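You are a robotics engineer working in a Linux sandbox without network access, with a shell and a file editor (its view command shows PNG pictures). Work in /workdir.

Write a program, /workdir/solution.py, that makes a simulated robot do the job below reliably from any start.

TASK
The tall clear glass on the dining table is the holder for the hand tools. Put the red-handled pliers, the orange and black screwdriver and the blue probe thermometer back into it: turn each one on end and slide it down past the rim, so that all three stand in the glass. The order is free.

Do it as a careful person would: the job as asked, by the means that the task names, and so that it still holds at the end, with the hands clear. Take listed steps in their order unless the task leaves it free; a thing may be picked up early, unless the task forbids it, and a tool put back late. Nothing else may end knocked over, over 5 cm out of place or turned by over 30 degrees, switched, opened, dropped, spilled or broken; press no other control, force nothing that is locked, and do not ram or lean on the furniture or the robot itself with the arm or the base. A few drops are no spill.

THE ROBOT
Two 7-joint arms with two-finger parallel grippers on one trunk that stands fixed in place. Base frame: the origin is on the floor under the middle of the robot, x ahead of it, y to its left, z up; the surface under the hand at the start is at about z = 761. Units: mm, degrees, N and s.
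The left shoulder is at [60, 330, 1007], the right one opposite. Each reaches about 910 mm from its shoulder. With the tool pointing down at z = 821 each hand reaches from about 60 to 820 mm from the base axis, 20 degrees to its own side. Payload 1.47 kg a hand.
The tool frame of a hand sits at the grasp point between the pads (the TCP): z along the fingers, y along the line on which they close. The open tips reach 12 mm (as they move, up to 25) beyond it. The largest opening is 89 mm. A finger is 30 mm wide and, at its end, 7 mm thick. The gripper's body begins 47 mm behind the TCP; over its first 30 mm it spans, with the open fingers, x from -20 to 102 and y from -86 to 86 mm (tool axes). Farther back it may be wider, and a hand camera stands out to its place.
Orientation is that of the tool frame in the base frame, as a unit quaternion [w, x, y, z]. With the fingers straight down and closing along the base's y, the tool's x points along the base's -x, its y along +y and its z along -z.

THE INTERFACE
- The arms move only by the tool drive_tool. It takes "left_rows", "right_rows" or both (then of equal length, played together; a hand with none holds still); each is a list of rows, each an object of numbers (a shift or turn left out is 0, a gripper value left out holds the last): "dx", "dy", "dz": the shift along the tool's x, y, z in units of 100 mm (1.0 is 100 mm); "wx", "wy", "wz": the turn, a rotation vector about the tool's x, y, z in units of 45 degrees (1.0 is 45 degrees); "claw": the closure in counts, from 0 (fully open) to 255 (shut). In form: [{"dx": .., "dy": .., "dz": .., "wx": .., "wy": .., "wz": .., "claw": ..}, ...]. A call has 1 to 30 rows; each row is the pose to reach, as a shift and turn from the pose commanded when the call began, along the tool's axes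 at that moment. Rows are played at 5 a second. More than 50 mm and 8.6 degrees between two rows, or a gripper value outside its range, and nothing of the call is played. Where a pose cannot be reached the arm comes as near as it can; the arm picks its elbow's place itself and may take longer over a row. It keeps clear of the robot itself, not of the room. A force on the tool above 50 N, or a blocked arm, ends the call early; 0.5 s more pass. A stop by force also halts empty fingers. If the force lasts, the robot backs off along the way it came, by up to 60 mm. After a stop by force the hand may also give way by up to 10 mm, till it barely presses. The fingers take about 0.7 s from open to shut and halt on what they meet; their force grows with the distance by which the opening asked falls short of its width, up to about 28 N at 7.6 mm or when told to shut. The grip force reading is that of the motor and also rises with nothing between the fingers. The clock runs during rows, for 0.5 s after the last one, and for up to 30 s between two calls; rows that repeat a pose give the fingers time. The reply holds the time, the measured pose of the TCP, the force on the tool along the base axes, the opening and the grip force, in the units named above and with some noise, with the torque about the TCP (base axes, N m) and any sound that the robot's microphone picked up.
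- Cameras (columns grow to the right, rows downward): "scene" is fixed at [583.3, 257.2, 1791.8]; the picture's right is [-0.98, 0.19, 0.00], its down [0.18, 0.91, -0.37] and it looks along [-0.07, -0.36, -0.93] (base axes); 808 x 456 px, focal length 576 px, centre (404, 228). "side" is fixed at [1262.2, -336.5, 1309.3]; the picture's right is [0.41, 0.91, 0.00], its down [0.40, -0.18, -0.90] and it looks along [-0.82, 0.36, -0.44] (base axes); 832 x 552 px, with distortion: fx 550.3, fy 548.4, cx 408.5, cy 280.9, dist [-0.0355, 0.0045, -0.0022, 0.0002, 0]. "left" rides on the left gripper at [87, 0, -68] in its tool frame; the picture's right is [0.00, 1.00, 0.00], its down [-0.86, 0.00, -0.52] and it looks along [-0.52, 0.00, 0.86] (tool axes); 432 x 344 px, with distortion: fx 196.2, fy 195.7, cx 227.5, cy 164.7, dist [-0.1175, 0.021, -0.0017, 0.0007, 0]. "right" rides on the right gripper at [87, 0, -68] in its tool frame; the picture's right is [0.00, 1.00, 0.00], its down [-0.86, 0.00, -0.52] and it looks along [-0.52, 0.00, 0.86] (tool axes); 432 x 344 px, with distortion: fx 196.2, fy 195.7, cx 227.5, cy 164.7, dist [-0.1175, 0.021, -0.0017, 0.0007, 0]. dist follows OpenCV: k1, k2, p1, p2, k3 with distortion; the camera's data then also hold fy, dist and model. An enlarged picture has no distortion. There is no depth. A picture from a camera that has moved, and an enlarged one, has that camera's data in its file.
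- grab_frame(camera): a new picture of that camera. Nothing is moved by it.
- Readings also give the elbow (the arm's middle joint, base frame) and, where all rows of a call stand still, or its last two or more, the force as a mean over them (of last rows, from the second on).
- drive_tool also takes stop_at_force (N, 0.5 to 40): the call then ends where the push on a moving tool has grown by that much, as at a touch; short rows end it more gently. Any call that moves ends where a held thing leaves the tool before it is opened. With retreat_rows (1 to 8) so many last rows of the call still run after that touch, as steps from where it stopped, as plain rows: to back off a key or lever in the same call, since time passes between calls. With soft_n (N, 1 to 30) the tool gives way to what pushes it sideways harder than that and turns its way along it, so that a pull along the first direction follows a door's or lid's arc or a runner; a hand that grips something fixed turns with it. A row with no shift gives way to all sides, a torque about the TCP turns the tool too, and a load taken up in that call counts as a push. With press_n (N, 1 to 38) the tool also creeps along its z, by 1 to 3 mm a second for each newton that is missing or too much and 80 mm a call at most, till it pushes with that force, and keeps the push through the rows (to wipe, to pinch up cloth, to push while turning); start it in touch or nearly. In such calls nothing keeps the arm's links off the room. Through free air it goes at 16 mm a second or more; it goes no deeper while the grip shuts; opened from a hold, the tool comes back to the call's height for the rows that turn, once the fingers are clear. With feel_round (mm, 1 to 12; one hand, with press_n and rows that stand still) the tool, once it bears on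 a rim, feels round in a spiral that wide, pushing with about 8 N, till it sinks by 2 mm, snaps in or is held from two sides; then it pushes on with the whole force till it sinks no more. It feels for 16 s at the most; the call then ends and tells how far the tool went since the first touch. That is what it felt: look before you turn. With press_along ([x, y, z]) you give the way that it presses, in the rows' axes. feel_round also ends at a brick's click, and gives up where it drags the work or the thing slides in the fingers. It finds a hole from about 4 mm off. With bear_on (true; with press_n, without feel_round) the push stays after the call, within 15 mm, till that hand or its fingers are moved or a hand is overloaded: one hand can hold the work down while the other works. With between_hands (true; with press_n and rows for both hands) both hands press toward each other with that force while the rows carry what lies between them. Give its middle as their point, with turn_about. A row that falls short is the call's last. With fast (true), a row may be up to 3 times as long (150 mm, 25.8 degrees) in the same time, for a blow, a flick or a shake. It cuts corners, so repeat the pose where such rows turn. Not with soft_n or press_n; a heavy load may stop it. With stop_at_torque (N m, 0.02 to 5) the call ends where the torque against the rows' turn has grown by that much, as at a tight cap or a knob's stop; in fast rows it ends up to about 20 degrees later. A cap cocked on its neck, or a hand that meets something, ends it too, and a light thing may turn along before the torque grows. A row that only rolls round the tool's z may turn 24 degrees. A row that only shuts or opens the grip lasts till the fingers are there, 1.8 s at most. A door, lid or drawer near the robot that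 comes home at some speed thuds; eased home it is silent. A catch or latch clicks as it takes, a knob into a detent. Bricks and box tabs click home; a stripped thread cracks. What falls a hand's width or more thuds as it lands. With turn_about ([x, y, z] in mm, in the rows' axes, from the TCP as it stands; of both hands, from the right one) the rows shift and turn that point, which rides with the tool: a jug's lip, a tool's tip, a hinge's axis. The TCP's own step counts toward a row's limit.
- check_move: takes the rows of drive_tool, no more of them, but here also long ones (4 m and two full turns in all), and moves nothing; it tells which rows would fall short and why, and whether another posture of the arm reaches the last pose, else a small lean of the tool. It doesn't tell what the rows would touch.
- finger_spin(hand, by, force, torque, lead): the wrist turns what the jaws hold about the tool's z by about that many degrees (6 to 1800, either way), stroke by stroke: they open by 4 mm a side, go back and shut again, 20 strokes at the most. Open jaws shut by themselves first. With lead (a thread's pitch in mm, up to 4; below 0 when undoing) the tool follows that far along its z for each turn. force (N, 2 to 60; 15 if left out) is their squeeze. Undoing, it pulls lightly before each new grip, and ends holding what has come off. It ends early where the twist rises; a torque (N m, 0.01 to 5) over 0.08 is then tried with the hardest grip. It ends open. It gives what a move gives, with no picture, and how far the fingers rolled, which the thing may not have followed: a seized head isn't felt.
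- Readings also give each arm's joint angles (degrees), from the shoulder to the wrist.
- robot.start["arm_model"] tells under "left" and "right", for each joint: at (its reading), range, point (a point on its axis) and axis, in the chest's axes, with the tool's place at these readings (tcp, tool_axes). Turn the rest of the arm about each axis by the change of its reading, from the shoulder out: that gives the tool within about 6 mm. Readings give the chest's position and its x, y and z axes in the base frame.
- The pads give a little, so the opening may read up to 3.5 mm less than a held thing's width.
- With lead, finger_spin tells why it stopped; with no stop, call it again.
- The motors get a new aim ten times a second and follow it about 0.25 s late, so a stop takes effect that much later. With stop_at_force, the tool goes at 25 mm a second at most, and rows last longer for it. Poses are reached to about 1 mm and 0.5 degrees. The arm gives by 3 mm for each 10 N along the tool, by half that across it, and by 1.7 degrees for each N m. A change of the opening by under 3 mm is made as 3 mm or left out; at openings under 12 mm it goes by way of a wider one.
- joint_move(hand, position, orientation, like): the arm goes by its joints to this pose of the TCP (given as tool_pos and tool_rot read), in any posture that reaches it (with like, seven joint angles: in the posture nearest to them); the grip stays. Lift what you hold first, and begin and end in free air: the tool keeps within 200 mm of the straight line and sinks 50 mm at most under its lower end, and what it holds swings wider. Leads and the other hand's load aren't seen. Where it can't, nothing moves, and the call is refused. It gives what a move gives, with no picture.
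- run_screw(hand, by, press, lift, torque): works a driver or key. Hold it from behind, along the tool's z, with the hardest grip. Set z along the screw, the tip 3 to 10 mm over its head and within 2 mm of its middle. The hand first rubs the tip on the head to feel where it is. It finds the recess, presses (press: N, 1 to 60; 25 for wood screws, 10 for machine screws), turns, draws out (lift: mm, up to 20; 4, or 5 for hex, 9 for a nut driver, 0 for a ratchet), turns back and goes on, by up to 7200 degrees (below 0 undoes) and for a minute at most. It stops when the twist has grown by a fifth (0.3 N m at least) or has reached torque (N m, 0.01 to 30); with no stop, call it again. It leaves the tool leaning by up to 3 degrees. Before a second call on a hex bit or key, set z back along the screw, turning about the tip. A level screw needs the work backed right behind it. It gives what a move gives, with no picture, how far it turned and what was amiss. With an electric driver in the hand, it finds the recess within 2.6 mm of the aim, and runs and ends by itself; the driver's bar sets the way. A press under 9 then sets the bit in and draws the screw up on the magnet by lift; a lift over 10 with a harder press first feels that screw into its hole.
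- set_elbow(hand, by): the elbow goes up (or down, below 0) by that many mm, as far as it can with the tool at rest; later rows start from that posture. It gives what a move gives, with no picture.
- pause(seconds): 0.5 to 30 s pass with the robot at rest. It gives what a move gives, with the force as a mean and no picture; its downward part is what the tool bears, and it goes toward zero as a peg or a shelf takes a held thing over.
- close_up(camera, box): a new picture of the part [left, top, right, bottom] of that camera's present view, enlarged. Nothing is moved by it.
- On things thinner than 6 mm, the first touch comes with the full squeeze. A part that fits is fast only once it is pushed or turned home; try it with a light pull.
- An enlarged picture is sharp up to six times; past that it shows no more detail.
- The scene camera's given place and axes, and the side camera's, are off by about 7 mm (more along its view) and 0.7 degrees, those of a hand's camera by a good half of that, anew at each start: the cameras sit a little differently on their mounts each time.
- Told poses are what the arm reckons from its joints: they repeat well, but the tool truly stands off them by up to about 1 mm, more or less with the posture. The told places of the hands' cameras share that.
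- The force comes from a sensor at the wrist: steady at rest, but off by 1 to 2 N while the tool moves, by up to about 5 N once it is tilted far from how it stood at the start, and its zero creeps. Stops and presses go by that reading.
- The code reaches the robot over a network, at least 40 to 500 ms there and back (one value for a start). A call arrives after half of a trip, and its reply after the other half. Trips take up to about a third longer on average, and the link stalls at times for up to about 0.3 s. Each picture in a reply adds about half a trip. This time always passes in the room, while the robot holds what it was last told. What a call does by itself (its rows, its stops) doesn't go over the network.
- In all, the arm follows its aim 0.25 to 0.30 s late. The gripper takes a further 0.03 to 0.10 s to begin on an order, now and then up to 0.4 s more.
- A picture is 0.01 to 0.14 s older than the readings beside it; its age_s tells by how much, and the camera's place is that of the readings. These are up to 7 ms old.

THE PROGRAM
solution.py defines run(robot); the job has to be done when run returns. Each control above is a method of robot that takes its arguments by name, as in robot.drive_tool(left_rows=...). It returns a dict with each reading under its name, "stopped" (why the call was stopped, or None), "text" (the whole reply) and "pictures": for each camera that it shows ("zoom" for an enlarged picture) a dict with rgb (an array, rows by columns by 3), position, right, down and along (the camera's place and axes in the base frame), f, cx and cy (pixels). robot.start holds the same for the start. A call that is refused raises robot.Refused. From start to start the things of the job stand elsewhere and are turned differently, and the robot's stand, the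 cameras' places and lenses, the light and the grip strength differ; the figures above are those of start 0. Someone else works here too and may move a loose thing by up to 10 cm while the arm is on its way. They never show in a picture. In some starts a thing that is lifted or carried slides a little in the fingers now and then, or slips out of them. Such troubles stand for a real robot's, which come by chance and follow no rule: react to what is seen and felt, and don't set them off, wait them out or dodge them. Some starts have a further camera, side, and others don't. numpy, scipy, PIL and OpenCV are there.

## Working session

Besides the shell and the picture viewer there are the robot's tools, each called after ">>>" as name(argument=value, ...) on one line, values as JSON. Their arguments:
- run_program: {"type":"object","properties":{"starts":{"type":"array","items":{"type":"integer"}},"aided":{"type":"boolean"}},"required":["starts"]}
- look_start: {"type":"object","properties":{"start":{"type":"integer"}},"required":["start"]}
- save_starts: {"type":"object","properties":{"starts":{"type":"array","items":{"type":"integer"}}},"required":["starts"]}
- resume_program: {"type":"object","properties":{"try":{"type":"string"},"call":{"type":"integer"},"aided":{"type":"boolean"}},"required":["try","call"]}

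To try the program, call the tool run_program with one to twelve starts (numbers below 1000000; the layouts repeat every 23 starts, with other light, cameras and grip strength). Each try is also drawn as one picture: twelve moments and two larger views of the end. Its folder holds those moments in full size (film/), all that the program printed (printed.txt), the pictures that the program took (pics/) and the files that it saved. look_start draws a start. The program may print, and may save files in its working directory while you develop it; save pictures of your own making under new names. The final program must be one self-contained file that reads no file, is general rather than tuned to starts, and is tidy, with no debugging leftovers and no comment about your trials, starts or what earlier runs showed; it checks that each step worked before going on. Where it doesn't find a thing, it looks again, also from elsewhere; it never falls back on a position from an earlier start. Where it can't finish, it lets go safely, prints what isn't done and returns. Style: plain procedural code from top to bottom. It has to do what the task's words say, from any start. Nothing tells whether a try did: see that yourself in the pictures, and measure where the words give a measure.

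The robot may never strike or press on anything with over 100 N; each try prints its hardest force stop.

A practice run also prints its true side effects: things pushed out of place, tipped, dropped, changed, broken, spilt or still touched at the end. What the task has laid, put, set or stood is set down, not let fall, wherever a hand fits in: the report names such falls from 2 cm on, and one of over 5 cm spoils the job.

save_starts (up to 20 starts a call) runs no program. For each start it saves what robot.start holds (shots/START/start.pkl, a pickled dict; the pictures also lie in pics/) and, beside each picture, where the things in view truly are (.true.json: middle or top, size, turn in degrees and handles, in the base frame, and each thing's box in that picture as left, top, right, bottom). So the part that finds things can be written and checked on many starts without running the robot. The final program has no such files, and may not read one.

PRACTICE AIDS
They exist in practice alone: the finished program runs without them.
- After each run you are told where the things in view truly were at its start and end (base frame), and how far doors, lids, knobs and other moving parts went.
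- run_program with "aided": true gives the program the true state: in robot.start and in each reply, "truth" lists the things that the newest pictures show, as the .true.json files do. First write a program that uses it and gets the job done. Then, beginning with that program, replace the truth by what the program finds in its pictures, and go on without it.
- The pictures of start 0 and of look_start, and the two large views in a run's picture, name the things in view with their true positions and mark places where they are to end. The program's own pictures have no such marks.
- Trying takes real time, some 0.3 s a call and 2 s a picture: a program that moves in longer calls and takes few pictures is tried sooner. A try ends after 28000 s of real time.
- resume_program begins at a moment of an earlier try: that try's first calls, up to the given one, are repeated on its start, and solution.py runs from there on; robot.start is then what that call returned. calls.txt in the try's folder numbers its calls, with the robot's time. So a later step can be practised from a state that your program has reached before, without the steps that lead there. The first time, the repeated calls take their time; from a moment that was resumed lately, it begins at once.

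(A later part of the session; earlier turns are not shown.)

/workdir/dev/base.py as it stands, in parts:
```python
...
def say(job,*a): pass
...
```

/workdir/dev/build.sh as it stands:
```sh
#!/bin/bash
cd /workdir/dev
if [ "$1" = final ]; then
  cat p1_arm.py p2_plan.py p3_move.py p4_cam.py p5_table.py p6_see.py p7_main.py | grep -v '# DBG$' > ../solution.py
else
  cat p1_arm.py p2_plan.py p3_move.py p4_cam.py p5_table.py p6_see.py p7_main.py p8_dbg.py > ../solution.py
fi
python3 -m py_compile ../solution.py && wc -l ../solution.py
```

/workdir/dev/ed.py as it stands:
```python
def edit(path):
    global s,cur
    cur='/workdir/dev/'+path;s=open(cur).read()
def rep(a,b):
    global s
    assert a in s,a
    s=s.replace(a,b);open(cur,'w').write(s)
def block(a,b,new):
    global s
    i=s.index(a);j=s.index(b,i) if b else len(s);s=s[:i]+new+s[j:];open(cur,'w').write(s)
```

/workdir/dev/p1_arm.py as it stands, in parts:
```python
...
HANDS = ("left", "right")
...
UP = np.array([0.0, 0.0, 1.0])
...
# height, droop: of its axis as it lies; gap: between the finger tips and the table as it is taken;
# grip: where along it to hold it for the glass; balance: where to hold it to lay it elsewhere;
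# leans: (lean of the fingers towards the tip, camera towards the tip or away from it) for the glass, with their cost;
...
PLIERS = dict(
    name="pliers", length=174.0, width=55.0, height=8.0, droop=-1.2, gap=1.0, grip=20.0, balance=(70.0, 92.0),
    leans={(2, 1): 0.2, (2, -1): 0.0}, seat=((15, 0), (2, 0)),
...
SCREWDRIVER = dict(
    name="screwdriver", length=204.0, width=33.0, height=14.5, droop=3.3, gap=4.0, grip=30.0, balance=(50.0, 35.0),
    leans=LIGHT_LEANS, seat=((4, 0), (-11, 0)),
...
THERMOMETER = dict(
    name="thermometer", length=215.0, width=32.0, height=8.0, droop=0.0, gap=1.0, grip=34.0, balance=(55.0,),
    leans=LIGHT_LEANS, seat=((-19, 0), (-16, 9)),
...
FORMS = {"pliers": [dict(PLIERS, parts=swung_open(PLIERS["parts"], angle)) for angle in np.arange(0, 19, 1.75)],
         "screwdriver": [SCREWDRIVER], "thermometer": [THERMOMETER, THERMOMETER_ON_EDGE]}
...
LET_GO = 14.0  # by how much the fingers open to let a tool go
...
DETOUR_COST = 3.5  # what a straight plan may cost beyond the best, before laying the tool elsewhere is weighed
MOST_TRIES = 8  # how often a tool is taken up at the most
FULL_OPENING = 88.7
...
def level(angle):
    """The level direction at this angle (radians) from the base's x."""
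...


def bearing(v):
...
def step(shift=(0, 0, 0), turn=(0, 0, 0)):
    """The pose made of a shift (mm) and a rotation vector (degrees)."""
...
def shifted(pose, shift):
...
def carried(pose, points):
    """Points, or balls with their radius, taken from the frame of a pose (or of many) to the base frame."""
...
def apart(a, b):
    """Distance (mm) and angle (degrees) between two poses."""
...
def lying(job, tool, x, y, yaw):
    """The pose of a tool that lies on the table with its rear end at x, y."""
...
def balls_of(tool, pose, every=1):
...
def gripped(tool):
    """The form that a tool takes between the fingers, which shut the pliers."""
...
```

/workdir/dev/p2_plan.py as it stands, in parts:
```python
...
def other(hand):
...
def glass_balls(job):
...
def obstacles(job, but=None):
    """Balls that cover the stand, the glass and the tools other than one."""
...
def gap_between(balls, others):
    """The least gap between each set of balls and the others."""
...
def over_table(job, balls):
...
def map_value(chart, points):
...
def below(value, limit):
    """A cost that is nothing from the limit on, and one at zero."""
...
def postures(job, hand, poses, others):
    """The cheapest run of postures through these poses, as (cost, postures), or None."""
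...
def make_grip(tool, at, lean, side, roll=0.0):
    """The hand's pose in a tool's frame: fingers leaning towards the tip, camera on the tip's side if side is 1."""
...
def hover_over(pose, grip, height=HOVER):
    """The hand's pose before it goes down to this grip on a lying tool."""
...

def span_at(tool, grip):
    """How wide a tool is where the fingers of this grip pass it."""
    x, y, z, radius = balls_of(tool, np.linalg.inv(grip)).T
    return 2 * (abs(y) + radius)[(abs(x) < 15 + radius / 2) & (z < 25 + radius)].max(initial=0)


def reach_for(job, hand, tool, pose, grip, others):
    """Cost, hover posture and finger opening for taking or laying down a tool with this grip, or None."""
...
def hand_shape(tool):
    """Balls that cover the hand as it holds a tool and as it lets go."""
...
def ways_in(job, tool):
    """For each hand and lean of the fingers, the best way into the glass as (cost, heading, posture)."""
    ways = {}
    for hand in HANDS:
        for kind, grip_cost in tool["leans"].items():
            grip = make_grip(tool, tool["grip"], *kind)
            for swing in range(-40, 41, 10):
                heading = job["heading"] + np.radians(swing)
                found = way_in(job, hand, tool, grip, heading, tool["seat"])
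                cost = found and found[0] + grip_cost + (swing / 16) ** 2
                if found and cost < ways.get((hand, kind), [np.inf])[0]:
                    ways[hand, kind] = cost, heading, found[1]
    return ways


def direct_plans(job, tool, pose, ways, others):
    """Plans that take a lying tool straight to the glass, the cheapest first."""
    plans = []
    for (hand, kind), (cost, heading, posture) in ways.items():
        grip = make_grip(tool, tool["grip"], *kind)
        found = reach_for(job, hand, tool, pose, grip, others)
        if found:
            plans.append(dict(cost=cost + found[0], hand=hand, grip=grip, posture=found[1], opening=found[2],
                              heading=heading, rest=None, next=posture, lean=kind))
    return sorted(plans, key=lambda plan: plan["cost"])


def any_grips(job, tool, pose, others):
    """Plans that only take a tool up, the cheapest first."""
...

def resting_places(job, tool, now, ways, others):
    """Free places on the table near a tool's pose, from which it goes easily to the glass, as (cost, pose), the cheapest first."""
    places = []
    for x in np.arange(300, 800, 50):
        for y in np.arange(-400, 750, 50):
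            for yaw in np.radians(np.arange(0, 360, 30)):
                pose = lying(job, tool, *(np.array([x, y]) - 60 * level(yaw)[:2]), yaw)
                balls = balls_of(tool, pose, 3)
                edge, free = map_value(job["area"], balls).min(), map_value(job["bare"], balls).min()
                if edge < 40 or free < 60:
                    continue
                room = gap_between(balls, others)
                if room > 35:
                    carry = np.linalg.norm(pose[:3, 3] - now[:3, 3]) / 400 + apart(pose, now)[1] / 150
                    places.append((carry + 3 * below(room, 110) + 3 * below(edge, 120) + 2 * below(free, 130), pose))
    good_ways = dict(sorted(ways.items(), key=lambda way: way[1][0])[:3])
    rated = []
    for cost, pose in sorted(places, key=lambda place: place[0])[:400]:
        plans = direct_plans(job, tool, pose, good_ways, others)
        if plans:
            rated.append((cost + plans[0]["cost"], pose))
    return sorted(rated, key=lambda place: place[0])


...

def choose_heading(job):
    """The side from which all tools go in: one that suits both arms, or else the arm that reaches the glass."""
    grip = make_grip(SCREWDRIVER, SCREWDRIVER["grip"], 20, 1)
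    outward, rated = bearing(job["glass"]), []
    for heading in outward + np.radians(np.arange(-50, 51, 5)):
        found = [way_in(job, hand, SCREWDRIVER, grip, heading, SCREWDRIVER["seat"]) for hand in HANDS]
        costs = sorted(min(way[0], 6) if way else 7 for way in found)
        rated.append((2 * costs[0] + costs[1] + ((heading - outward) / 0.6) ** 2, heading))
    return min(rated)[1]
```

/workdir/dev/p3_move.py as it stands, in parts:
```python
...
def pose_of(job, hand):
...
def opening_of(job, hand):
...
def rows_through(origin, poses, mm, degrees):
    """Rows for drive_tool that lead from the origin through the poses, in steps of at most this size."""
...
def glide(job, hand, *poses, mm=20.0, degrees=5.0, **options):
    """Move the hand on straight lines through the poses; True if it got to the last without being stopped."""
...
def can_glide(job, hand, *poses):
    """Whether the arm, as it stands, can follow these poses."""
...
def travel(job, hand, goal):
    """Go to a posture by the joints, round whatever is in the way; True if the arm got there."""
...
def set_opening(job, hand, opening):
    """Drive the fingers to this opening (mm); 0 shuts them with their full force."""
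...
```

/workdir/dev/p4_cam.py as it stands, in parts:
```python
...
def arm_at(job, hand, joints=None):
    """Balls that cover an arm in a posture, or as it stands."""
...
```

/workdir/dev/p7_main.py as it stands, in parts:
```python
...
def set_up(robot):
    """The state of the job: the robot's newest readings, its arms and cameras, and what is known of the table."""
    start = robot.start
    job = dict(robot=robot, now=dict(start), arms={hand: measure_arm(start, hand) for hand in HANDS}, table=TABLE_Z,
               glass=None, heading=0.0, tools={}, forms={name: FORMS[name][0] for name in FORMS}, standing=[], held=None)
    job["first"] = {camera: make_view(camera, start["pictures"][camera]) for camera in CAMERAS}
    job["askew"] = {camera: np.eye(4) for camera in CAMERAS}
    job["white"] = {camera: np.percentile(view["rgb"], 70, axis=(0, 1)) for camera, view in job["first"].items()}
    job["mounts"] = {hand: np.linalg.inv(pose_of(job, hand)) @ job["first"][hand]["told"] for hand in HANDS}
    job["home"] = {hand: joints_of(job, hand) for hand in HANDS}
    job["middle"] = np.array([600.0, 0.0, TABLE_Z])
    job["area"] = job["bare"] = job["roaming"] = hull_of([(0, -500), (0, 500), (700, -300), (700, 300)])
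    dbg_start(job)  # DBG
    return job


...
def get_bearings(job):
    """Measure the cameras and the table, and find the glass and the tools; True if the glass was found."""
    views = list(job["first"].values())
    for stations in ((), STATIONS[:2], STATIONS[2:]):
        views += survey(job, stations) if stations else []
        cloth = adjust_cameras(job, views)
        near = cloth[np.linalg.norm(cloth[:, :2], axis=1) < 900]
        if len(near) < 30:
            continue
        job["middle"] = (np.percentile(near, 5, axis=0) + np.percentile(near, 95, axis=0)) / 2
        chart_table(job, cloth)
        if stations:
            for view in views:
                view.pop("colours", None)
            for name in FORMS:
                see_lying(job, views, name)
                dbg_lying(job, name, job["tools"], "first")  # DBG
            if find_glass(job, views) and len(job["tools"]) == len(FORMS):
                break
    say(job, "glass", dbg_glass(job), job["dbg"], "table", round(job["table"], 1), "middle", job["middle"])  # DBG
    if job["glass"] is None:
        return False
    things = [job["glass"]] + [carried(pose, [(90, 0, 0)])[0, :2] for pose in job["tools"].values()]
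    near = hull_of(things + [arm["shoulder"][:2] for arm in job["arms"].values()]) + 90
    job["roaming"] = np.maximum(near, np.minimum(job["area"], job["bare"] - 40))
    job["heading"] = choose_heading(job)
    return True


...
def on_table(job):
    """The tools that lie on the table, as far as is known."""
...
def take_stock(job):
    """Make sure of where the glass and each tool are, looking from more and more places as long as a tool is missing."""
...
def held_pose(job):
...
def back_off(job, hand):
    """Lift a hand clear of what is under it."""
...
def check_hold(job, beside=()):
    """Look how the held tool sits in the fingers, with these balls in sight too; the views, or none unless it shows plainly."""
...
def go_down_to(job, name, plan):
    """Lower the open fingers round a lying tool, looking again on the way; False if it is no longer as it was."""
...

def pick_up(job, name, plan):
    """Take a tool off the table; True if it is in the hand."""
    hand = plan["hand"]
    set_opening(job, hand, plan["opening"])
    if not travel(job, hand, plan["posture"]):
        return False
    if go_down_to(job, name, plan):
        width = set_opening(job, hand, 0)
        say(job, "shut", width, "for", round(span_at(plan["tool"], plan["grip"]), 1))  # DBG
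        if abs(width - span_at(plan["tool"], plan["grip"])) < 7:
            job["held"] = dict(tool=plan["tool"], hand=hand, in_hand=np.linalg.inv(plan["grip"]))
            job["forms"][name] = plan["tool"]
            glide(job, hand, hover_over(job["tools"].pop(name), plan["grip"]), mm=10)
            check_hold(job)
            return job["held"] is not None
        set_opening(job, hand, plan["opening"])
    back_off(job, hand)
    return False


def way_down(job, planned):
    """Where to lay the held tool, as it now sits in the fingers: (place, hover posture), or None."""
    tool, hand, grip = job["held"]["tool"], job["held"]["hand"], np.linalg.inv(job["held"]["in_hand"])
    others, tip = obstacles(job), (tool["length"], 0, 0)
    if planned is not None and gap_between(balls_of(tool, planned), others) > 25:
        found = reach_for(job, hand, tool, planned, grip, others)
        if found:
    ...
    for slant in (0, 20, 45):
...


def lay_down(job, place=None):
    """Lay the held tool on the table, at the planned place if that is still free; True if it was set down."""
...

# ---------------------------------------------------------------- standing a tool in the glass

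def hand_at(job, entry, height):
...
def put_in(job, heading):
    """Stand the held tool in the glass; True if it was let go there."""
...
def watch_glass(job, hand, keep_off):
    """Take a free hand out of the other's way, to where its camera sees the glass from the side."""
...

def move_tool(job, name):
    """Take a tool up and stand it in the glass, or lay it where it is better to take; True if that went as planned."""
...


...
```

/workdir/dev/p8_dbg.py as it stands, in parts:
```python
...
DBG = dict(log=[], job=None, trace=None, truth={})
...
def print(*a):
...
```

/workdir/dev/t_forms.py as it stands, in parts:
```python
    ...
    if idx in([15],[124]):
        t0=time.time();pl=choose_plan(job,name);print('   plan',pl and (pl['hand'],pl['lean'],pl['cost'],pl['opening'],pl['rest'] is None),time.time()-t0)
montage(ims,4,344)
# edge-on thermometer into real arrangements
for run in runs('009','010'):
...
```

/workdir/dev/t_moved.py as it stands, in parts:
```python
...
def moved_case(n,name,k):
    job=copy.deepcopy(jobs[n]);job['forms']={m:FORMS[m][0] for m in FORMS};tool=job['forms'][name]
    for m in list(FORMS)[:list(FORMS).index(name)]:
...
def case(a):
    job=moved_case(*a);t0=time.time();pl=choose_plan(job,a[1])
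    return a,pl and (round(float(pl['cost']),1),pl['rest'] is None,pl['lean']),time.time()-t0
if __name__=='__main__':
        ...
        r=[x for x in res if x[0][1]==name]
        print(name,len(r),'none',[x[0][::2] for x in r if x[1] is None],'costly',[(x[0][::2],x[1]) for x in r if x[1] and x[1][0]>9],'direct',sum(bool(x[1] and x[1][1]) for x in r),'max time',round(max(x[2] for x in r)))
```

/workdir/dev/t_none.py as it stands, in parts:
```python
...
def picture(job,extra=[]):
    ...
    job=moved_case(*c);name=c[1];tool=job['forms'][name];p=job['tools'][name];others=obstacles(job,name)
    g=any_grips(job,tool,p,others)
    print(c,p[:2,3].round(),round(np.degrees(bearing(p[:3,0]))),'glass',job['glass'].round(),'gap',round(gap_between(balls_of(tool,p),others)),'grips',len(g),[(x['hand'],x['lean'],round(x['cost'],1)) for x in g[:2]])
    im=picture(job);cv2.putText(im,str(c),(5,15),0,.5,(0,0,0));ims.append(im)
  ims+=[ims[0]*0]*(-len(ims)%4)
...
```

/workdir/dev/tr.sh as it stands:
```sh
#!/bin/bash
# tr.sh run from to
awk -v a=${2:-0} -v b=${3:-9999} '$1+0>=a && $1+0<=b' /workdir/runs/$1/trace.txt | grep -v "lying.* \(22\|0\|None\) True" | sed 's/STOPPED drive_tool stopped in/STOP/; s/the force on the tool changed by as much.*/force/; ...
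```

```bash
cd /workdir/dev; cp -r /workdir/dev /workdir/dev_bak3; cat > /tmp/e.py <<'E'
exec(open('/workdir/dev/ed.py').read())
edit('p2_plan.py')
block('def resting_places','def choose_heading','''def place_cost(job, tool, pose, others):
    """The cost of a place on the table by how near a tool there is to the edge and to other things."""
    balls = balls_of(tool, pose, 3)
    edge, free, room = map_value(job["area"], balls).min(), map_value(job["bare"], balls).min(), gap_between(balls, others)
    return 3 * below(room, 110) + 3 * below(edge, 120) + 2 * below(free, 130), edge > 40 and free > 60 and room > 35


def resting_places(job, tool, now, ways, others):
    """Free places on the table near a tool's pose, from which it goes easily to the glass, as (cost, pose), the cheapest first."""
    places = []
    for x, y, yaw in itertools.product(range(300, 800, 50), range(-400, 750, 50), np.radians(np.arange(0, 360, 30))):
        pose = lying(job, tool, *(np.array([x, y]) - 60 * level(yaw)[:2]), yaw)
        cost, free = place_cost(job, tool, pose, others)
        if free:
            distance, angle = apart(pose, now)
            places.append((cost + distance / 400 + angle / 150, pose))
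    good_ways = dict(sorted(ways.items(), key=lambda way: way[1][0])[:3])
    rated = []
    for cost, pose in sorted(places, key=lambda place: place[0])[:400]:
        plans = direct_plans(job, tool, pose, good_ways, others)
        if plans:
            rated.append((cost + plans[0]["cost"], pose))
    return sorted(rated, key=lambda place: place[0])


def detour_plans(job, tool, now, ways, others):
    """Plans that lay a tool at a better place on the table."""
    grips, plans = any_grips(job, tool, now, others), []
    grips = [plan for hand in HANDS for plan in [grip for grip in grips if grip["hand"] == hand][:4]]
    for cost, pose in resting_places(job, gripped(tool), now, ways, others)[:40] if grips else ():
        for plan in grips:
            found = reach_for(job, plan["hand"], gripped(tool), pose, plan["grip"], others)
            if found:
                turn = abs(found[1] - plan["posture"]).max() / 150
                plans.append(dict(plan, way="detour", cost=plan["cost"] + found[0] + cost + turn + 1, place=pose, next=found[1]))
    return plans


def swung(pose, at, angle):
    """A lying tool's pose once it is turned on the table about a point so far along it."""
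    pivot = carried(pose, [(at, 0, 0)])[0]
    return step(pivot, angle * UP) @ step(-pivot) @ pose


def any_pinches(job, tool, now, others):
    """Plans that pinch a tool anywhere along it, askew if need be, so that the fingers swing it round; the cheapest first."""
    plans, room = [], gap_between(balls_of(tool, now), others)
    stretch = np.arange(tool["grip"], tool["pinch"] + 1, 22)
    for at, skew in itertools.product(stretch, (0, -20, 20, -38, 38)):
        swing = np.array([swung(now, at, angle) for angle in np.linspace(0, skew, 6)])
        if gap_between(balls_of(tool, swing), others).min() < min(room, 10):
            continue
        for hand, lean, roll in itertools.product(HANDS, (-50, -35, -15, -1, 1, 15, 35, 50), (0, -12, 12, -24, 24)):
            square = make_grip(tool, at, lean, np.sign(lean), roll)
            grip = np.linalg.inv(now) @ swing[-1] @ square
            found = span_at(tool, square, -3) and reach_for(job, hand, tool, now, grip, others)
            if found:
                cost = found[0] + (lean / 50) ** 2 + (roll / 16) ** 2 + (skew / 30) ** 2 + at / 150
                plans.append(dict(cost=cost + setbacks(job, tool, hand, grip), hand=hand, grip=grip, posture=found[1],
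                                  opening=found[2], at=at, swung=swing[-1], square=square, lean=(at, lean, roll, skew)))
    return sorted(plans, key=lambda plan: plan["cost"])


def drag_plans(job, tool, now, others):
    """Plans that drag a tool over the table, towards an arm and away from what is beside it."""
    shoulders, plans = np.array([arm["shoulder"] for arm in job["arms"].values()]), []
    least_room = min(gap_between(balls_of(tool, now), others), 10)
    for plan in any_pinches(job, tool, now, others)[:12]:
        hand, square, goals = plan["hand"], plan["square"], []
        for distance, towards, turn in itertools.product((50, 90, 130), np.radians(np.arange(0, 360, 30)), (-25, 0, 25)):
            place = shifted(swung(plan["swung"], plan["at"], turn), distance * level(towards))
            far = cdist(carried(place, [(50, 0, 0)]), shoulders).min()
            goals.append((place_cost(job, tool, place, others)[0] + below(900 - far, 250) * 4 + (turn / 40) ** 2, place))
        for cost, place in sorted(goals, key=lambda goal: goal[0])[:25]:
            way = np.array(rows_through(plan["swung"] @ square, [place @ square], 12, 5))
            balls = np.concatenate([balls_of(tool, way @ np.linalg.inv(square)), carried(way, hand_shape(tool))], 1)
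            found = gap_between(balls, others).min() >= least_room and reach_for(job, hand, tool, place, square, others)
            if found and postures(job, hand, [plan["swung"] @ square, way[len(way) // 2], way[-1]], others):
                plans.append(dict(plan, way="drag", cost=plan["cost"] + cost + found[0] + DRAG_COST, place=place, next=found[1]))
                break
    return plans


def choose_plan(job, name):
    """How to take a tool: straight to the glass or, if that is awkward, first to a better place on the table; or None."""
    tool, now, others = job["forms"][name], job["tools"][name], obstacles(job, name)
    ways = ways_in(job, gripped(tool))
    if not ways:
        return None
    least = min(way[0] for way in ways.values())
    plans = direct_plans(job, tool, now, ways, others)
    if all(plan["cost"] > least + DETOUR_COST for plan in plans):
        plans += detour_plans(job, tool, now, ways, others)
    if all(plan["cost"] > least + DRAG_COST for plan in plans):
        plans += drag_plans(job, tool, now, others)
    return min(plans, key=lambda plan: plan["cost"], default=None)


''')
rep('''def span_at(tool, grip):
    """How wide a tool is where the fingers of this grip pass it."""
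    x, y, z, radius = balls_of(tool, np.linalg.inv(grip)).T
    return 2 * (abs(y) + radius)[(abs(x) < 15 + radius / 2) & (z < 25 + radius)].max(initial=0)
''','''def span_at(tool, grip, depth=None):
    """How wide a tool is where the fingers of this grip pass it; with a depth, where they reach that far past its middle."""
    x, y, z, radius = balls_of(tool, np.linalg.inv(grip)).T
    passed = z < 25 + (radius if depth is None else depth)
    return 2 * (abs(y) + radius)[(abs(x) < 15 + radius / 2) & passed].max(initial=0)


def setbacks(job, tool, hand, grip):
    """The cost of a grip by how often one like it has failed on this tool."""
    return 0.4 * sum(name == tool["name"] and side == hand and sum(apart(old, grip)) < 8 for name, side, old in job["failed"])
''')
rep('''            plans.append(dict(cost=cost + found[0], hand=hand, grip=grip, posture=found[1], opening=found[2],
                              heading=heading, rest=None, next=posture, lean=kind))''','''            plans.append(dict(way="direct", cost=cost + found[0] + setbacks(job, tool, hand, grip), hand=hand, grip=grip,
                              posture=found[1], opening=found[2], heading=heading, next=posture, lean=kind))''')
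block('''    for hand in HANDS:
        for at in tool["balance"]:''','def place_cost','''    for hand, at, lean, roll in itertools.product(HANDS, tool["balance"], (-50, -40, -30, -15, -1, 1, 15, 30, 40, 50), rolls):
        grip = make_grip(tool, at, lean, np.sign(lean), roll)
        found = reach_for(job, hand, tool, pose, grip, others)
        if found:
            cost = found[0] + (lean / 45) ** 2 + (roll / 16) ** 2 + setbacks(job, tool, hand, grip)
            plans.append(dict(cost=cost, hand=hand, grip=grip, posture=found[1], opening=found[2], lean=(at, lean, roll)))
    return sorted(plans, key=lambda plan: plan["cost"])


''')
edit('p1_arm.py')
rep('grip=20.0, balance=(70.0, 92.0),','grip=20.0, balance=(70.0, 92.0), pinch=90.0,')
rep('grip=30.0, balance=(50.0, 35.0),','grip=30.0, balance=(50.0, 35.0), pinch=170.0,')
rep('grip=34.0, balance=(55.0,),','grip=34.0, balance=(55.0,), pinch=190.0,')
rep('balance: where to hold it to lay it elsewhere;','balance: where to hold it to lay it elsewhere; pinch: up to where, to drag it;')
rep('MOST_TRIES = 8 ','DRAG_COST = 9.0  # likewise, before dragging it is weighed\nMOST_TRIES = 12 ')
E
python3 /tmp/e.py
sed -i "s/job=copy.deepcopy(jobs\[n\]);/job=copy.deepcopy(jobs[n]);job['failed']=[];/; s/pl\['rest'\] is None,/pl['way'],/; s/sum(bool(x\[1\] and x\[1\]\[1\]) for x in r)/[sum(bool(x[1] and x[1][1]==w) for x in r) for w in ('direct','detour','drag')]/" t_moved.py
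python3 - <<'E'
s=open('/workdir/dev/t_none.py').read()
i=s.index("    g=any_grips");j=s.index("cv2.putText")
s=s[:i]+"""    t0=time.time();pl=choose_plan(job,name)
    print(c,pl and (pl['way'],pl['hand'],np.round(pl['lean']),round(pl['cost'],1),round(pl['opening'])),round(time.time()-t0))
    im=picture(job,[(tool,pl['place'])] if pl else []);"""+s[j:]
open('/workdir/dev/t_none.py','w').write(s)
E
OMP_NUM_THREADS=1 python3 t_none.py
```

```text
(7, 'screwdriver', 2) ('drag', 'right', array([162., -35.,   0.,   0.]), np.float64(12.0), 28) 1
(12, 'screwdriver', 4) ('drag', 'left', array([ 52.,  35., -12., -38.]), np.float64(14.2), 88) 1
(12, 'screwdriver', 5) ('drag', 'left', array([ 30., -50., -12.,  38.]), np.float64(15.6), 83) 1
(16, 'screwdriver', 1) None 1
(16, 'screwdriver', 2) ('drag', 'left', array([ 30.,  50., -12., -20.]), np.float64(12.9), 67) 1
(16, 'screwdriver', 4) None 1
(16, 'screwdriver', 5) ('drag', 'left', array([118.,  50., -24., -38.]), np.float64(17.8), 22) 1
(17, 'screwdriver', 3) ('drag', 'left', array([140.,  50.,  12.,  38.]), np.float64(16.4), 38) 1
(18, 'screwdriver', 3) ('drag', 'left', array([118.,  50., -12., -38.]), np.float64(17.5), 78) 1
(22, 'screwdriver', 4) ('drag', 'left', array([118.,  50., -12., -20.]), np.float64(14.9), 62) 1
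(22, 'screwdriver', 5) ('drag', 'left', array([118.,  50., -12., -38.]), np.float64(17.9), 78) 1
(21, 'thermometer', 3) ('drag', 'left', array([166.,  15., -12.,   0.]), np.float64(10.9), 26) 2
(22, 'thermometer', 1) ('drag', 'right', array([144., -15.,   0.,   0.]), np.float64(10.6), 26) 1
(22, 'thermometer', 5) ('drag', 'left', array([ 34., -15.,  12.,   0.]), np.float64(10.3), 55) 1
```

View /workdir/m0.png

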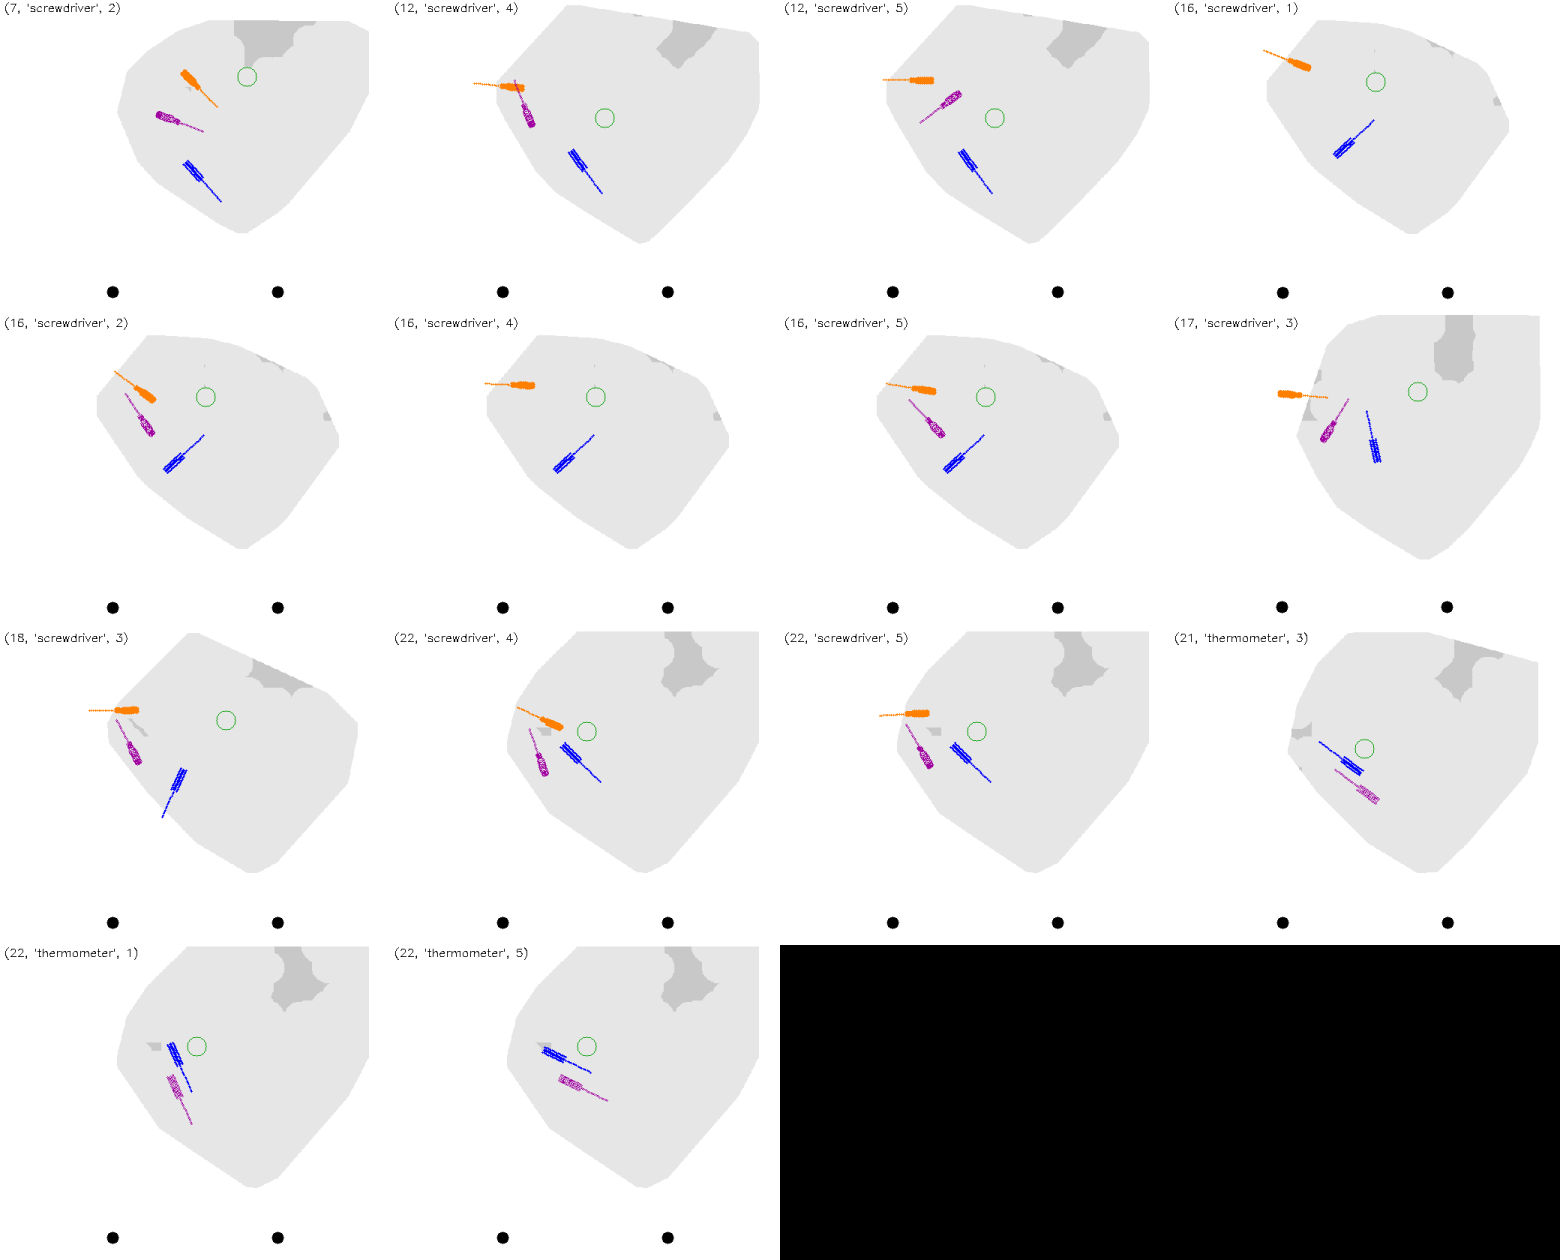

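```bash
cd /workdir/dev; cat > /tmp/e.py <<'E'
exec(open('/workdir/dev/ed.py').read())
edit('p2_plan.py')
rep('(-50, -35, -15, -1, 1, 15, 35, 50), (0, -12, 12, -24, 24))','(-60, -48, -35, -15, -1, 1, 15, 35, 48, 60), (0, -12, 12, -24, 24))')
edit('p7_main.py')
rep('standing=[], held=None)','standing=[], held=None, failed=[])')
block('def pick_up','def way_down','''def close_in_on(job, name, plan):
    """Bring the open fingers round a lying tool; if that fails, the hand is lifted clear again."""
    set_opening(job, plan["hand"], plan["opening"])
    if not travel(job, plan["hand"], plan["posture"]):
        return False
    if go_down_to(job, name, plan):
        return True
    back_off(job, plan["hand"])
    return False


def pick_up(job, name, plan):
    """Shut the fingers on a tool and lift it off the table; True if it is in the hand."""
    hand = plan["hand"]
    width = set_opening(job, hand, 0)
    say(job, "shut", width, "for", round(span_at(plan["tool"], plan["grip"]), 1))  # DBG
    if abs(width - span_at(plan["tool"], plan["grip"])) > 7:
        set_opening(job, hand, plan["opening"])
        back_off(job, hand)
        return False
    job["held"] = dict(tool=plan["tool"], hand=hand, in_hand=np.linalg.inv(plan["grip"]))
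    job["forms"][name] = plan["tool"]
    glide(job, hand, hover_over(job["tools"].pop(name), plan["grip"]), mm=10)
    check_hold(job)
    return job["held"] is not None


def drag(job, name, plan):
    """Pinch a tool, slide it over the table to the planned place and leave it there; True if it came along all the way."""
    hand = plan["hand"]
    pinched, begin = set_opening(job, hand, 0) > 2, pose_of(job, hand)
    goal = plan["place"] @ np.linalg.inv(plan["swung"] @ plan["square"] @ np.linalg.inv(begin) @ plan["swung"]) @ begin
    goal = plan["place"] @ plan["square"]
    arrived = pinched and glide(job, hand, shifted(begin, 3 * UP), shifted(goal, 3 * UP), goal, mm=5, degrees=2, stop_at_force=8.0)
    say(job, "dragged", pinched, arrived, opening_of(job, hand))  # DBG
    if pinched:
        pose = pose_of(job, hand) @ np.linalg.inv(plan["square"])
        job["tools"][name] = lying(job, job["forms"][name], *pose[:2, 3], bearing(pose[:3, 0]))
    set_opening(job, hand, min(opening_of(job, hand) + 2 * LET_GO, plan["opening"]))
    back_off(job, hand)
    return arrived


''')
rep('''    goal = plan["place"] @ np.linalg.inv(plan["swung"] @ plan["square"] @ np.linalg.inv(begin) @ plan["swung"]) @ begin
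''','')
block('def move_tool',None,'''def carry_out(job, name, plan):
    """Take a tool to the glass or to a better place on the table, as planned; True if that worked."""
    if plan["way"] == "drag":
        return drag(job, name, plan)
    if not pick_up(job, name, plan):
        return False
    if plan["way"] == "detour":
        return lay_down(job, plan["place"])
    done = put_in(job, plan["heading"])
    if job["held"]:
        lay_down(job)
    return done


def move_tool(job, name):
    """Plan the next move with a lying tool and make it, noting a grip that fails; False if there is no way to take the tool."""
    plan = choose_plan(job, name)
    if plan is None:
        print(f"No way was found to take the {name}.")
        return False
    hand, plan["tool"] = plan["hand"], gripped(job["forms"][name])
    say(job, "PLAN", name, hand, plan["lean"], round(plan["cost"], 1), plan["way"])  # DBG
    watch_glass(job, other(hand), np.vstack([arm_at(job, hand, joints) for joints in (None, plan["posture"], plan["next"])]))
    if not (close_in_on(job, name, plan) and carry_out(job, name, plan)):
        job["failed"].append((name, hand, plan["grip"]))
    if job["held"]:
        let_go(job)
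    return True


def run(robot):
    job = set_up(robot)
    if not get_bearings(job):
        print("The glass was not found, so no tool is put into it.")
        return
    tries, out_of_reach = dict.fromkeys(FORMS, 0), []
    while True:
        waiting = [name for name in FORMS if name in on_table(job) and tries[name] < MOST_TRIES and out_of_reach.count(name) < 2]
        if not waiting:
            break
        name = min(waiting, key=out_of_reach.count)
        tries[name] += 1
        out_of_reach = [] if move_tool(job, name) else out_of_reach + [name]
        take_stock(job)
    for hand in HANDS:
        if gap_between(arm_at(job, hand), glass_balls(job)) < 150:
            watch_glass(job, hand, arm_at(job, other(hand)))
    for name in FORMS:
        print(f"The {name}: in the glass." if name in job["standing"] else f"Not done: the {name} is not seen to stand in the glass.")
''')
rep('''# ---------------------------------------------------------------- standing a tool in the glass
''','''def let_go(job):
    """Where a tool can't be laid down as planned: lower it as it is over the nearest free spot until it touches, and open."""
    tool, hand = job["held"]["tool"], job["held"]["hand"]
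    print(f"The {tool['name']} could not be laid down flat; it is lowered to the table as it is.")
    lowered = shifted(held_pose(job), -over_table(job, balls_of(tool, held_pose(job))) * UP)
    shifts = [np.array([x, y, 0.0]) for x in range(-300, 301, 50) for y in range(-300, 301, 50)]
    shifts.sort(key=lambda shift: place_cost(job, tool, shifted(lowered, shift), obstacles(job))[0] + np.linalg.norm(shift) / 200)
    for shift in shifts[:12]:
        down = shifted(lowered @ np.linalg.inv(job["held"]["in_hand"]), shift - 4 * UP)
        over = shifted(pose_of(job, hand), shift)
        if can_glide(job, hand, over, down) and glide(job, hand, over, mm=5, stop_at_force=4.0):
            glide(job, hand, down, mm=3, stop_at_force=3.0)
            break
    job["held"] = None
    set_opening(job, hand, min(opening_of(job, hand) + 2 * LET_GO, FULL_OPENING))
    back_off(job, hand)


# ---------------------------------------------------------------- standing a tool in the glass
''')
rep("    return False\n\n\n\ndef let_go","    return False\n\n\ndef let_go") if "    return False\n\n\n\ndef let_go" in s else None
E
python3 /tmp/e.py; ./build.sh; OMP_NUM_THREADS=1 timeout 550 python3 t_moved.py 6 | cut -c1-900
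```

```text
1848 ../solution.py
pliers 120 none [] costly [] direct [119, 1, 0] max time 2
screwdriver 120 none [(16, 1), (16, 4)] costly [((7, 2), (12.0, 'drag', (np.float64(162.0), -35, 0, 0))), ((12, 4), (14.2, 'drag', (np.float64(52.0), 35, -12, -38))), ((12, 5), (15.5, 'drag', (np.float64(30.0), -48, -12, 38))), ((16, 2), (12.9, 'drag', (np.float64(30.0), 48, -12, -20))), ((16, 5), (17.9, 'drag', (np.float64(118.0), 48, -24, -38))), ((17, 3), (17.9, 'drag', (np.float64(96.0), 35, 24, 38))), ((18, 3), (17.6, 'drag', (np.float64(118.0), 48, -12, -38))), ((22, 4), (14.8, 'drag', (np.float64(118.0), 48, -12, -20))), ((22, 5), (17.9, 'drag', (np.float64(118.0), 48, -12, -38)))] direct [53, 56, 9] max time 2
thermometer 120 none [] costly [((21, 3), (10.9, 'drag', (np.float64(166.0), 15, -12, 0))), ((22, 1), (10.6, 'drag', (np.float64(144.0), -15, 0, 0))), ((22, 5), (10.3, 'drag', (np.float64(34.0), -15, 12, 0)))] direct [86, 31, 3] max time 2
```

```bash
cd /workdir/dev; cat > /tmp/e.py <<'E'
exec(open('/workdir/dev/ed.py').read())
edit('p7_main.py')
rep("for shift in shifts[:12]:","for shift in shifts:")
E
python3 /tmp/e.py; ./build.sh
```

```text
1848 ../solution.py
```

>>> run_program(starts=[20,11,21,6,1,2,9], aided=true)

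```text
start 20: the program ran to its end; ended at 244 s after 221 calls; force stops 0; side effects: none; picture: runs/012_start20/film.png
truly, at the start (base frame, mm): probe thermometer middle [647.0, 145.0, 769.0], turned 72.0 degrees; pint glass middle [789.0, 96.0, 836.0], turned -25.0 degrees; pliers middle [466.0, -163.0, 769.0], turned 17.0 degrees; cross screwdriver middle [813.0, 290.0, 776.0], turned -93.0 degrees
truly, at the end (base frame, mm): probe thermometer middle [771.0, 87.0, 877.0], turned 106.0 degrees; pint glass middle [789.0, 96.0, 836.0], turned -25.0 degrees; pliers middle [782.0, 106.0, 856.0], turned 1.0 degrees; cross screwdriver middle [790.0, 98.0, 869.0], turned -150.0 degrees; probe thermometer button middle [764.0, 75.0, 968.0], slid to -0.0 (shut 0.0, open 3.0)
truly, parts that move: probe thermometer button slides from 0 (shut) to 3 (open) mm: -0 at the start, -0 to -0 on the way, -0 at the end
robot time 243 s, real 489 s, 112 pictures

start 11: the program ran to its end; ended at 312 s after 224 calls; force stops 0; side effects: none; picture: runs/012_start11/film.png
truly, at the start (base frame, mm): probe thermometer middle [306.0, 363.0, 769.0], turned 111.0 degrees; pint glass middle [448.0, 303.0, 836.0], turned 20.0 degrees; pliers middle [339.0, 112.0, 769.0], turned -136.0 degrees; cross screwdriver middle [344.0, 693.0, 776.0], turned -125.0 degrees; probe thermometer button middle [339.0, 278.0, 779.0], slid to -0.0 (shut 0.0, open 3.0)
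truly, at the end (base frame, mm): probe thermometer middle [449.0, 288.0, 876.0], turned 171.0 degrees; pint glass middle [448.0, 303.0, 836.0], turned 20.0 degrees; pliers middle [436.0, 308.0, 856.0], turned 6.0 degrees; cross screwdriver middle [450.0, 304.0, 869.0], turned -101.0 degrees; probe thermometer button middle [456.0, 278.0, 967.0], slid to -0.0 (shut 0.0, open 3.0)
truly, parts that move: probe thermometer button slides from 0 (shut) to 3 (open) mm: -0 at the start, -0 to -0 on the way, -0 at the end
robot time 309 s, real 595 s, 111 pictures

start 21: the program ran to its end; ended at 323 s after 272 calls; force stops 0; side effects: none; picture: runs/012_start21/film.png
truly, at the start (base frame, mm): probe thermometer middle [685.0, 153.0, 769.0], turned 68.0 degrees; pint glass middle [754.0, -1.0, 836.0], turned 53.0 degrees; pliers middle [465.0, -182.0, 769.0], turned -98.0 degrees; cross screwdriver middle [786.0, 276.0, 776.0], turned 135.0 degrees
truly, at the end (base frame, mm): probe thermometer middle [736.0, 4.0, 876.0], turned 38.0 degrees; pint glass middle [754.0, -1.0, 836.0], turned 53.0 degrees; pliers middle [754.0, 12.0, 856.0], turned -44.0 degrees; cross screwdriver middle [756.0, 1.0, 869.0], turned 180.0 degrees; probe thermometer button middle [716.0, -1.0, 966.0], slid to -0.0 (shut 0.0, open 3.0)
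truly, parts that move: probe thermometer button slides from 0 (shut) to 3 (open) mm: -0 at the start, -0 to -0 on the way, -0 at the end
robot time 322 s, real 651 s, 137 pictures

start 6: the program ran to its end; ended at 186 s after 173 calls; force stops 0; side effects: none; picture: runs/012_start6/film.png
truly, at the start (base frame, mm): probe thermometer middle [585.0, 205.0, 769.0], turned -142.0 degrees; pint glass middle [799.0, -13.0, 836.0], turned 90.0 degrees; pliers middle [340.0, -142.0, 769.0], turned -179.0 degrees; cross screwdriver middle [782.0, 387.0, 776.0], turned -41.0 degrees
truly, at the end (base frame, mm): probe thermometer middle [779.0, -13.0, 877.0], turned 74.0 degrees; pint glass middle [799.0, -13.0, 836.0], turned 90.0 degrees; pliers middle [796.0, -1.0, 856.0], turned -35.0 degrees; cross screwdriver middle [801.0, -11.0, 869.0], turned -177.0 degrees; probe thermometer button middle [767.0, -21.0, 968.0], slid to -0.0 (shut 0.0, open 3.0); kitchen roll middle [998.0, -202.0, 878.0], turned 45.0 degrees
truly, parts that move: probe thermometer button slides from 0 (shut) to 3 (open) mm: -0 at the start, -0 to -0 on the way, -0 at the end
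robot time 185 s, real 355 s, 90 pictures

start 1: the program ran to its end; ended at 351 s after 294 calls; force stops 0; side effects: none; picture: runs/012_start1/film.png
truly, at the start (base frame, mm): probe thermometer middle [630.0, 153.0, 769.0], turned 50.0 degrees; pint glass middle [739.0, 39.0, 836.0], turned -125.0 degrees; pliers middle [449.0, -74.0, 769.0], turned -124.0 degrees; cross screwdriver middle [681.0, 104.0, 776.0], turned 45.0 degrees; probe thermometer button middle [571.0, 83.0, 779.0], slid to -0.0 (shut 0.0, open 3.0)
truly, at the end (base frame, mm): probe thermometer middle [720.0, 29.0, 877.0], turned 88.0 degrees; pint glass middle [739.0, 39.0, 836.0], turned -125.0 degrees; pliers middle [731.0, 47.0, 856.0], turned -2.0 degrees; cross screwdriver middle [741.0, 40.0, 869.0], turned -149.0 degrees; probe thermometer button middle [710.0, 16.0, 968.0], slid to -0.0 (shut 0.0, open 3.0)
truly, parts that move: probe thermometer button slides from 0 (shut) to 3 (open) mm: -0 at the start, -0 to -0 on the way, -0 at the end
The pliers slipped out of the fingers.
The pliers slipped out of the fingers.
The pliers slipped out of the fingers.
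The thermometer slipped out of the fingers.
robot time 350 s, real 688 s, 139 pictures

start 2: the program ran to its end; ended at 275 s after 240 calls; force stops 0; side effects: none; picture: runs/012_start2/film.png
truly, at the start (base frame, mm): probe thermometer middle [655.0, 184.0, 769.0], turned 86.0 degrees; pint glass middle [692.0, -20.0, 836.0], turned 167.0 degrees; pliers middle [565.0, -80.0, 769.0], turned -25.0 degrees; cross screwdriver middle [784.0, 30.0, 776.0], turned -51.0 degrees
truly, at the end (base frame, mm): probe thermometer middle [672.0, -30.0, 877.0], turned 85.0 degrees; pint glass middle [692.0, -20.0, 836.0], turned 167.0 degrees; pliers middle [682.0, -12.0, 856.0], turned 2.0 degrees; cross screwdriver middle [694.0, -9.0, 870.0], turned -74.0 degrees; probe thermometer button middle [662.0, -44.0, 967.0], slid to -0.0 (shut 0.0, open 3.0)
truly, parts that move: probe thermometer button slides from 0 (shut) to 3 (open) mm: -0 at the start, -0 to -0 on the way, -0 at the end
joint_move was refused: it found no way there; nothing moved
robot time 274 s, real 548 s, 119 pictures

start 9: the program ran to its end; ended at 204 s after 178 calls; force stops 0; side effects: none; picture: runs/012_start9/film.png
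truly, at the start (base frame, mm): probe thermometer middle [485.0, -35.0, 769.0], turned 117.0 degrees; pint glass middle [787.0, -39.0, 836.0], turned 107.0 degrees; pliers middle [417.0, -199.0, 769.0], turned -150.0 degrees; cross screwdriver middle [753.0, 139.0, 776.0], turned 10.0 degrees; probe thermometer button middle [527.0, -116.0, 779.0], slid to -0.0 (shut 0.0, open 3.0)
truly, at the end (base frame, mm): probe thermometer middle [772.0, -46.0, 876.0], turned 107.0 degrees; pint glass middle [787.0, -39.0, 836.0], turned 107.0 degrees; pliers middle [784.0, -27.0, 856.0], turned -50.0 degrees; cross screwdriver middle [788.0, -37.0, 869.0], turned -164.0 degrees; probe thermometer button middle [766.0, -55.0, 968.0], slid to -0.0 (shut 0.0, open 3.0)
truly, parts that move: probe thermometer button slides from 0 (shut) to 3 (open) mm: -0 at the start, -0 to -0 on the way, -0 at the end
joint_move was refused: it found no way there; nothing moved
robot time 203 s, real 391 s, 90 pictures
```

```bash
cd /workdir; for s in 20 11 21 1; do echo == $s; W=130 dev/tr.sh 012_start$s | grep "PLAN\|drag\|shut\|STOP\|SHORT\|CHECK\|No \|no \|stuck\|NOT\|False"; done
```

```text
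== 20
  14.6 [8] PLAN pliers left (2, -1) 0.6 direct
  45.0 [12] shut 55.1 for 55.0
  82.9 [36] PLAN screwdriver left (50.0, 1, 10) 3.9 detour
 110.0 [40] shut 33.9 for 32.5
 126.3 [52] STOP row 11 (left hand): force
 130.1 [58] PLAN screwdriver left (20, 1) 0.3 direct
 149.1 [62] shut 33.6 for 32.0
 177.3 [79] STOP row 11 (left hand): force
 184.1 [85] PLAN thermometer right (20, 1) 0.5 direct
 207.3 [89] shut 31.9 for 32.0
 236.3 [106] STOP row 11 (right hand): force
== 11
  22.6 [8] PLAN pliers right (2, -1) 0.7 direct
  51.8 [12] shut 55.2 for 55.0
  94.7 [36] PLAN screwdriver left (10, -1) 1.5 direct
 128.1 [40] shut 33.6 for 32.0
 163.4 [58] STOP row 6 (left hand): force
 171.0 [64] PLAN thermometer right (55.0, 1, 0) 4.5 detour
 205.7 [68] shut 32.1 for 32.0
 229.8 [79] STOP row 13 (right hand): force
 234.3 [84] PLAN thermometer left (20, 1) 0.4 direct
 264.3 [88] shut 32.1 for 32.0
 301.5 [105] STOP row 11 (left hand): force
== 21
  15.2 [8] PLAN pliers left (2, -1) 0.3 direct
  44.8 [12] shut 55.2 for 55.0
  81.0 [36] PLAN screwdriver left (50.0, -15, -10) 3.3 detour
 103.4 [43] PLAN screwdriver left (50.0, -40, -10) 4.3 detour
 126.5 [47] shut 32.1 for 32.5
 145.3 [58] STOP row 13 (left hand): force
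 149.5 [63] PLAN screwdriver right (20, 1) 0.3 direct
 173.2 [67] shut 33.6 for 32.0
 203.7 [84] STOP row 11 (right hand): force
 210.4 [90] PLAN thermometer left (55.0, -15, 0) 2.2 detour
 236.7 [94] shut 32.1 for 32.0
 254.8 [105] STOP row 12 (left hand): force
 258.9 [110] PLAN thermometer right (20, 1) 0.5 direct
 284.7 [114] shut 32.1 for 32.0
 315.3 [131] STOP row 12 (right hand): force
== 1
  18.2 [8] PLAN pliers right (2, -1) 0.4 direct
  46.2 [12] shut 55.1 for 55.0
  48.1 [12] STOP row 7 (right hand): the held thing left the tool; the commanded pose is now the measured one
  52.9 [17] NOT STANDING pliers [-2 18  0] [0 0]
  52.9 [17] PLAN pliers left (2, -1) 0.6 direct
  71.8 [24] PLAN pliers right (2, 1) 0.6 direct
  94.9 [28] shut 55.1 for 55.0
  97.2 [28] STOP row 8 (right hand): the held thing left the tool; the commanded pose is now the measured one
 101.9 [34] NOT STANDING pliers [18 14  0] [0 3 0]
 101.9 [34] PLAN pliers right (2, -1) 0.8 direct
 124.7 [38] shut 55.1 for 55.0
 126.4 [38] STOP row 7 (right hand): the held thing left the tool; the commanded pose is now the measured one
 131.2 [43] NOT STANDING pliers [-2 18  0] [0 0]
 131.2 [43] PLAN pliers left (2, 1) 0.8 direct
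 158.0 [47] shut 55.1 for 55.0
 191.9 [70] PLAN screwdriver left (32, 1) 0.7 direct
 214.7 [74] shut 33.1 for 32.0
 248.2 [92] STOP row 11 (left hand): force
 254.9 [98] PLAN thermometer left (20, 1) 0.4 direct
 278.1 [102] shut 31.9 for 32.0
 284.9 [105] STOPPED joint_move stopped (left hand): the held thing left the tool; the commanded pose is now the measured one
 288.1 [111] NOT STANDING thermometer [-10  12   0] [0 1 0]
 288.1 [111] PLAN thermometer right (10, -1) 0.7 direct
 312.4 [115] shut 31.9 for 32.0
 342.6 [133] STOP row 9 (right hand): force
```

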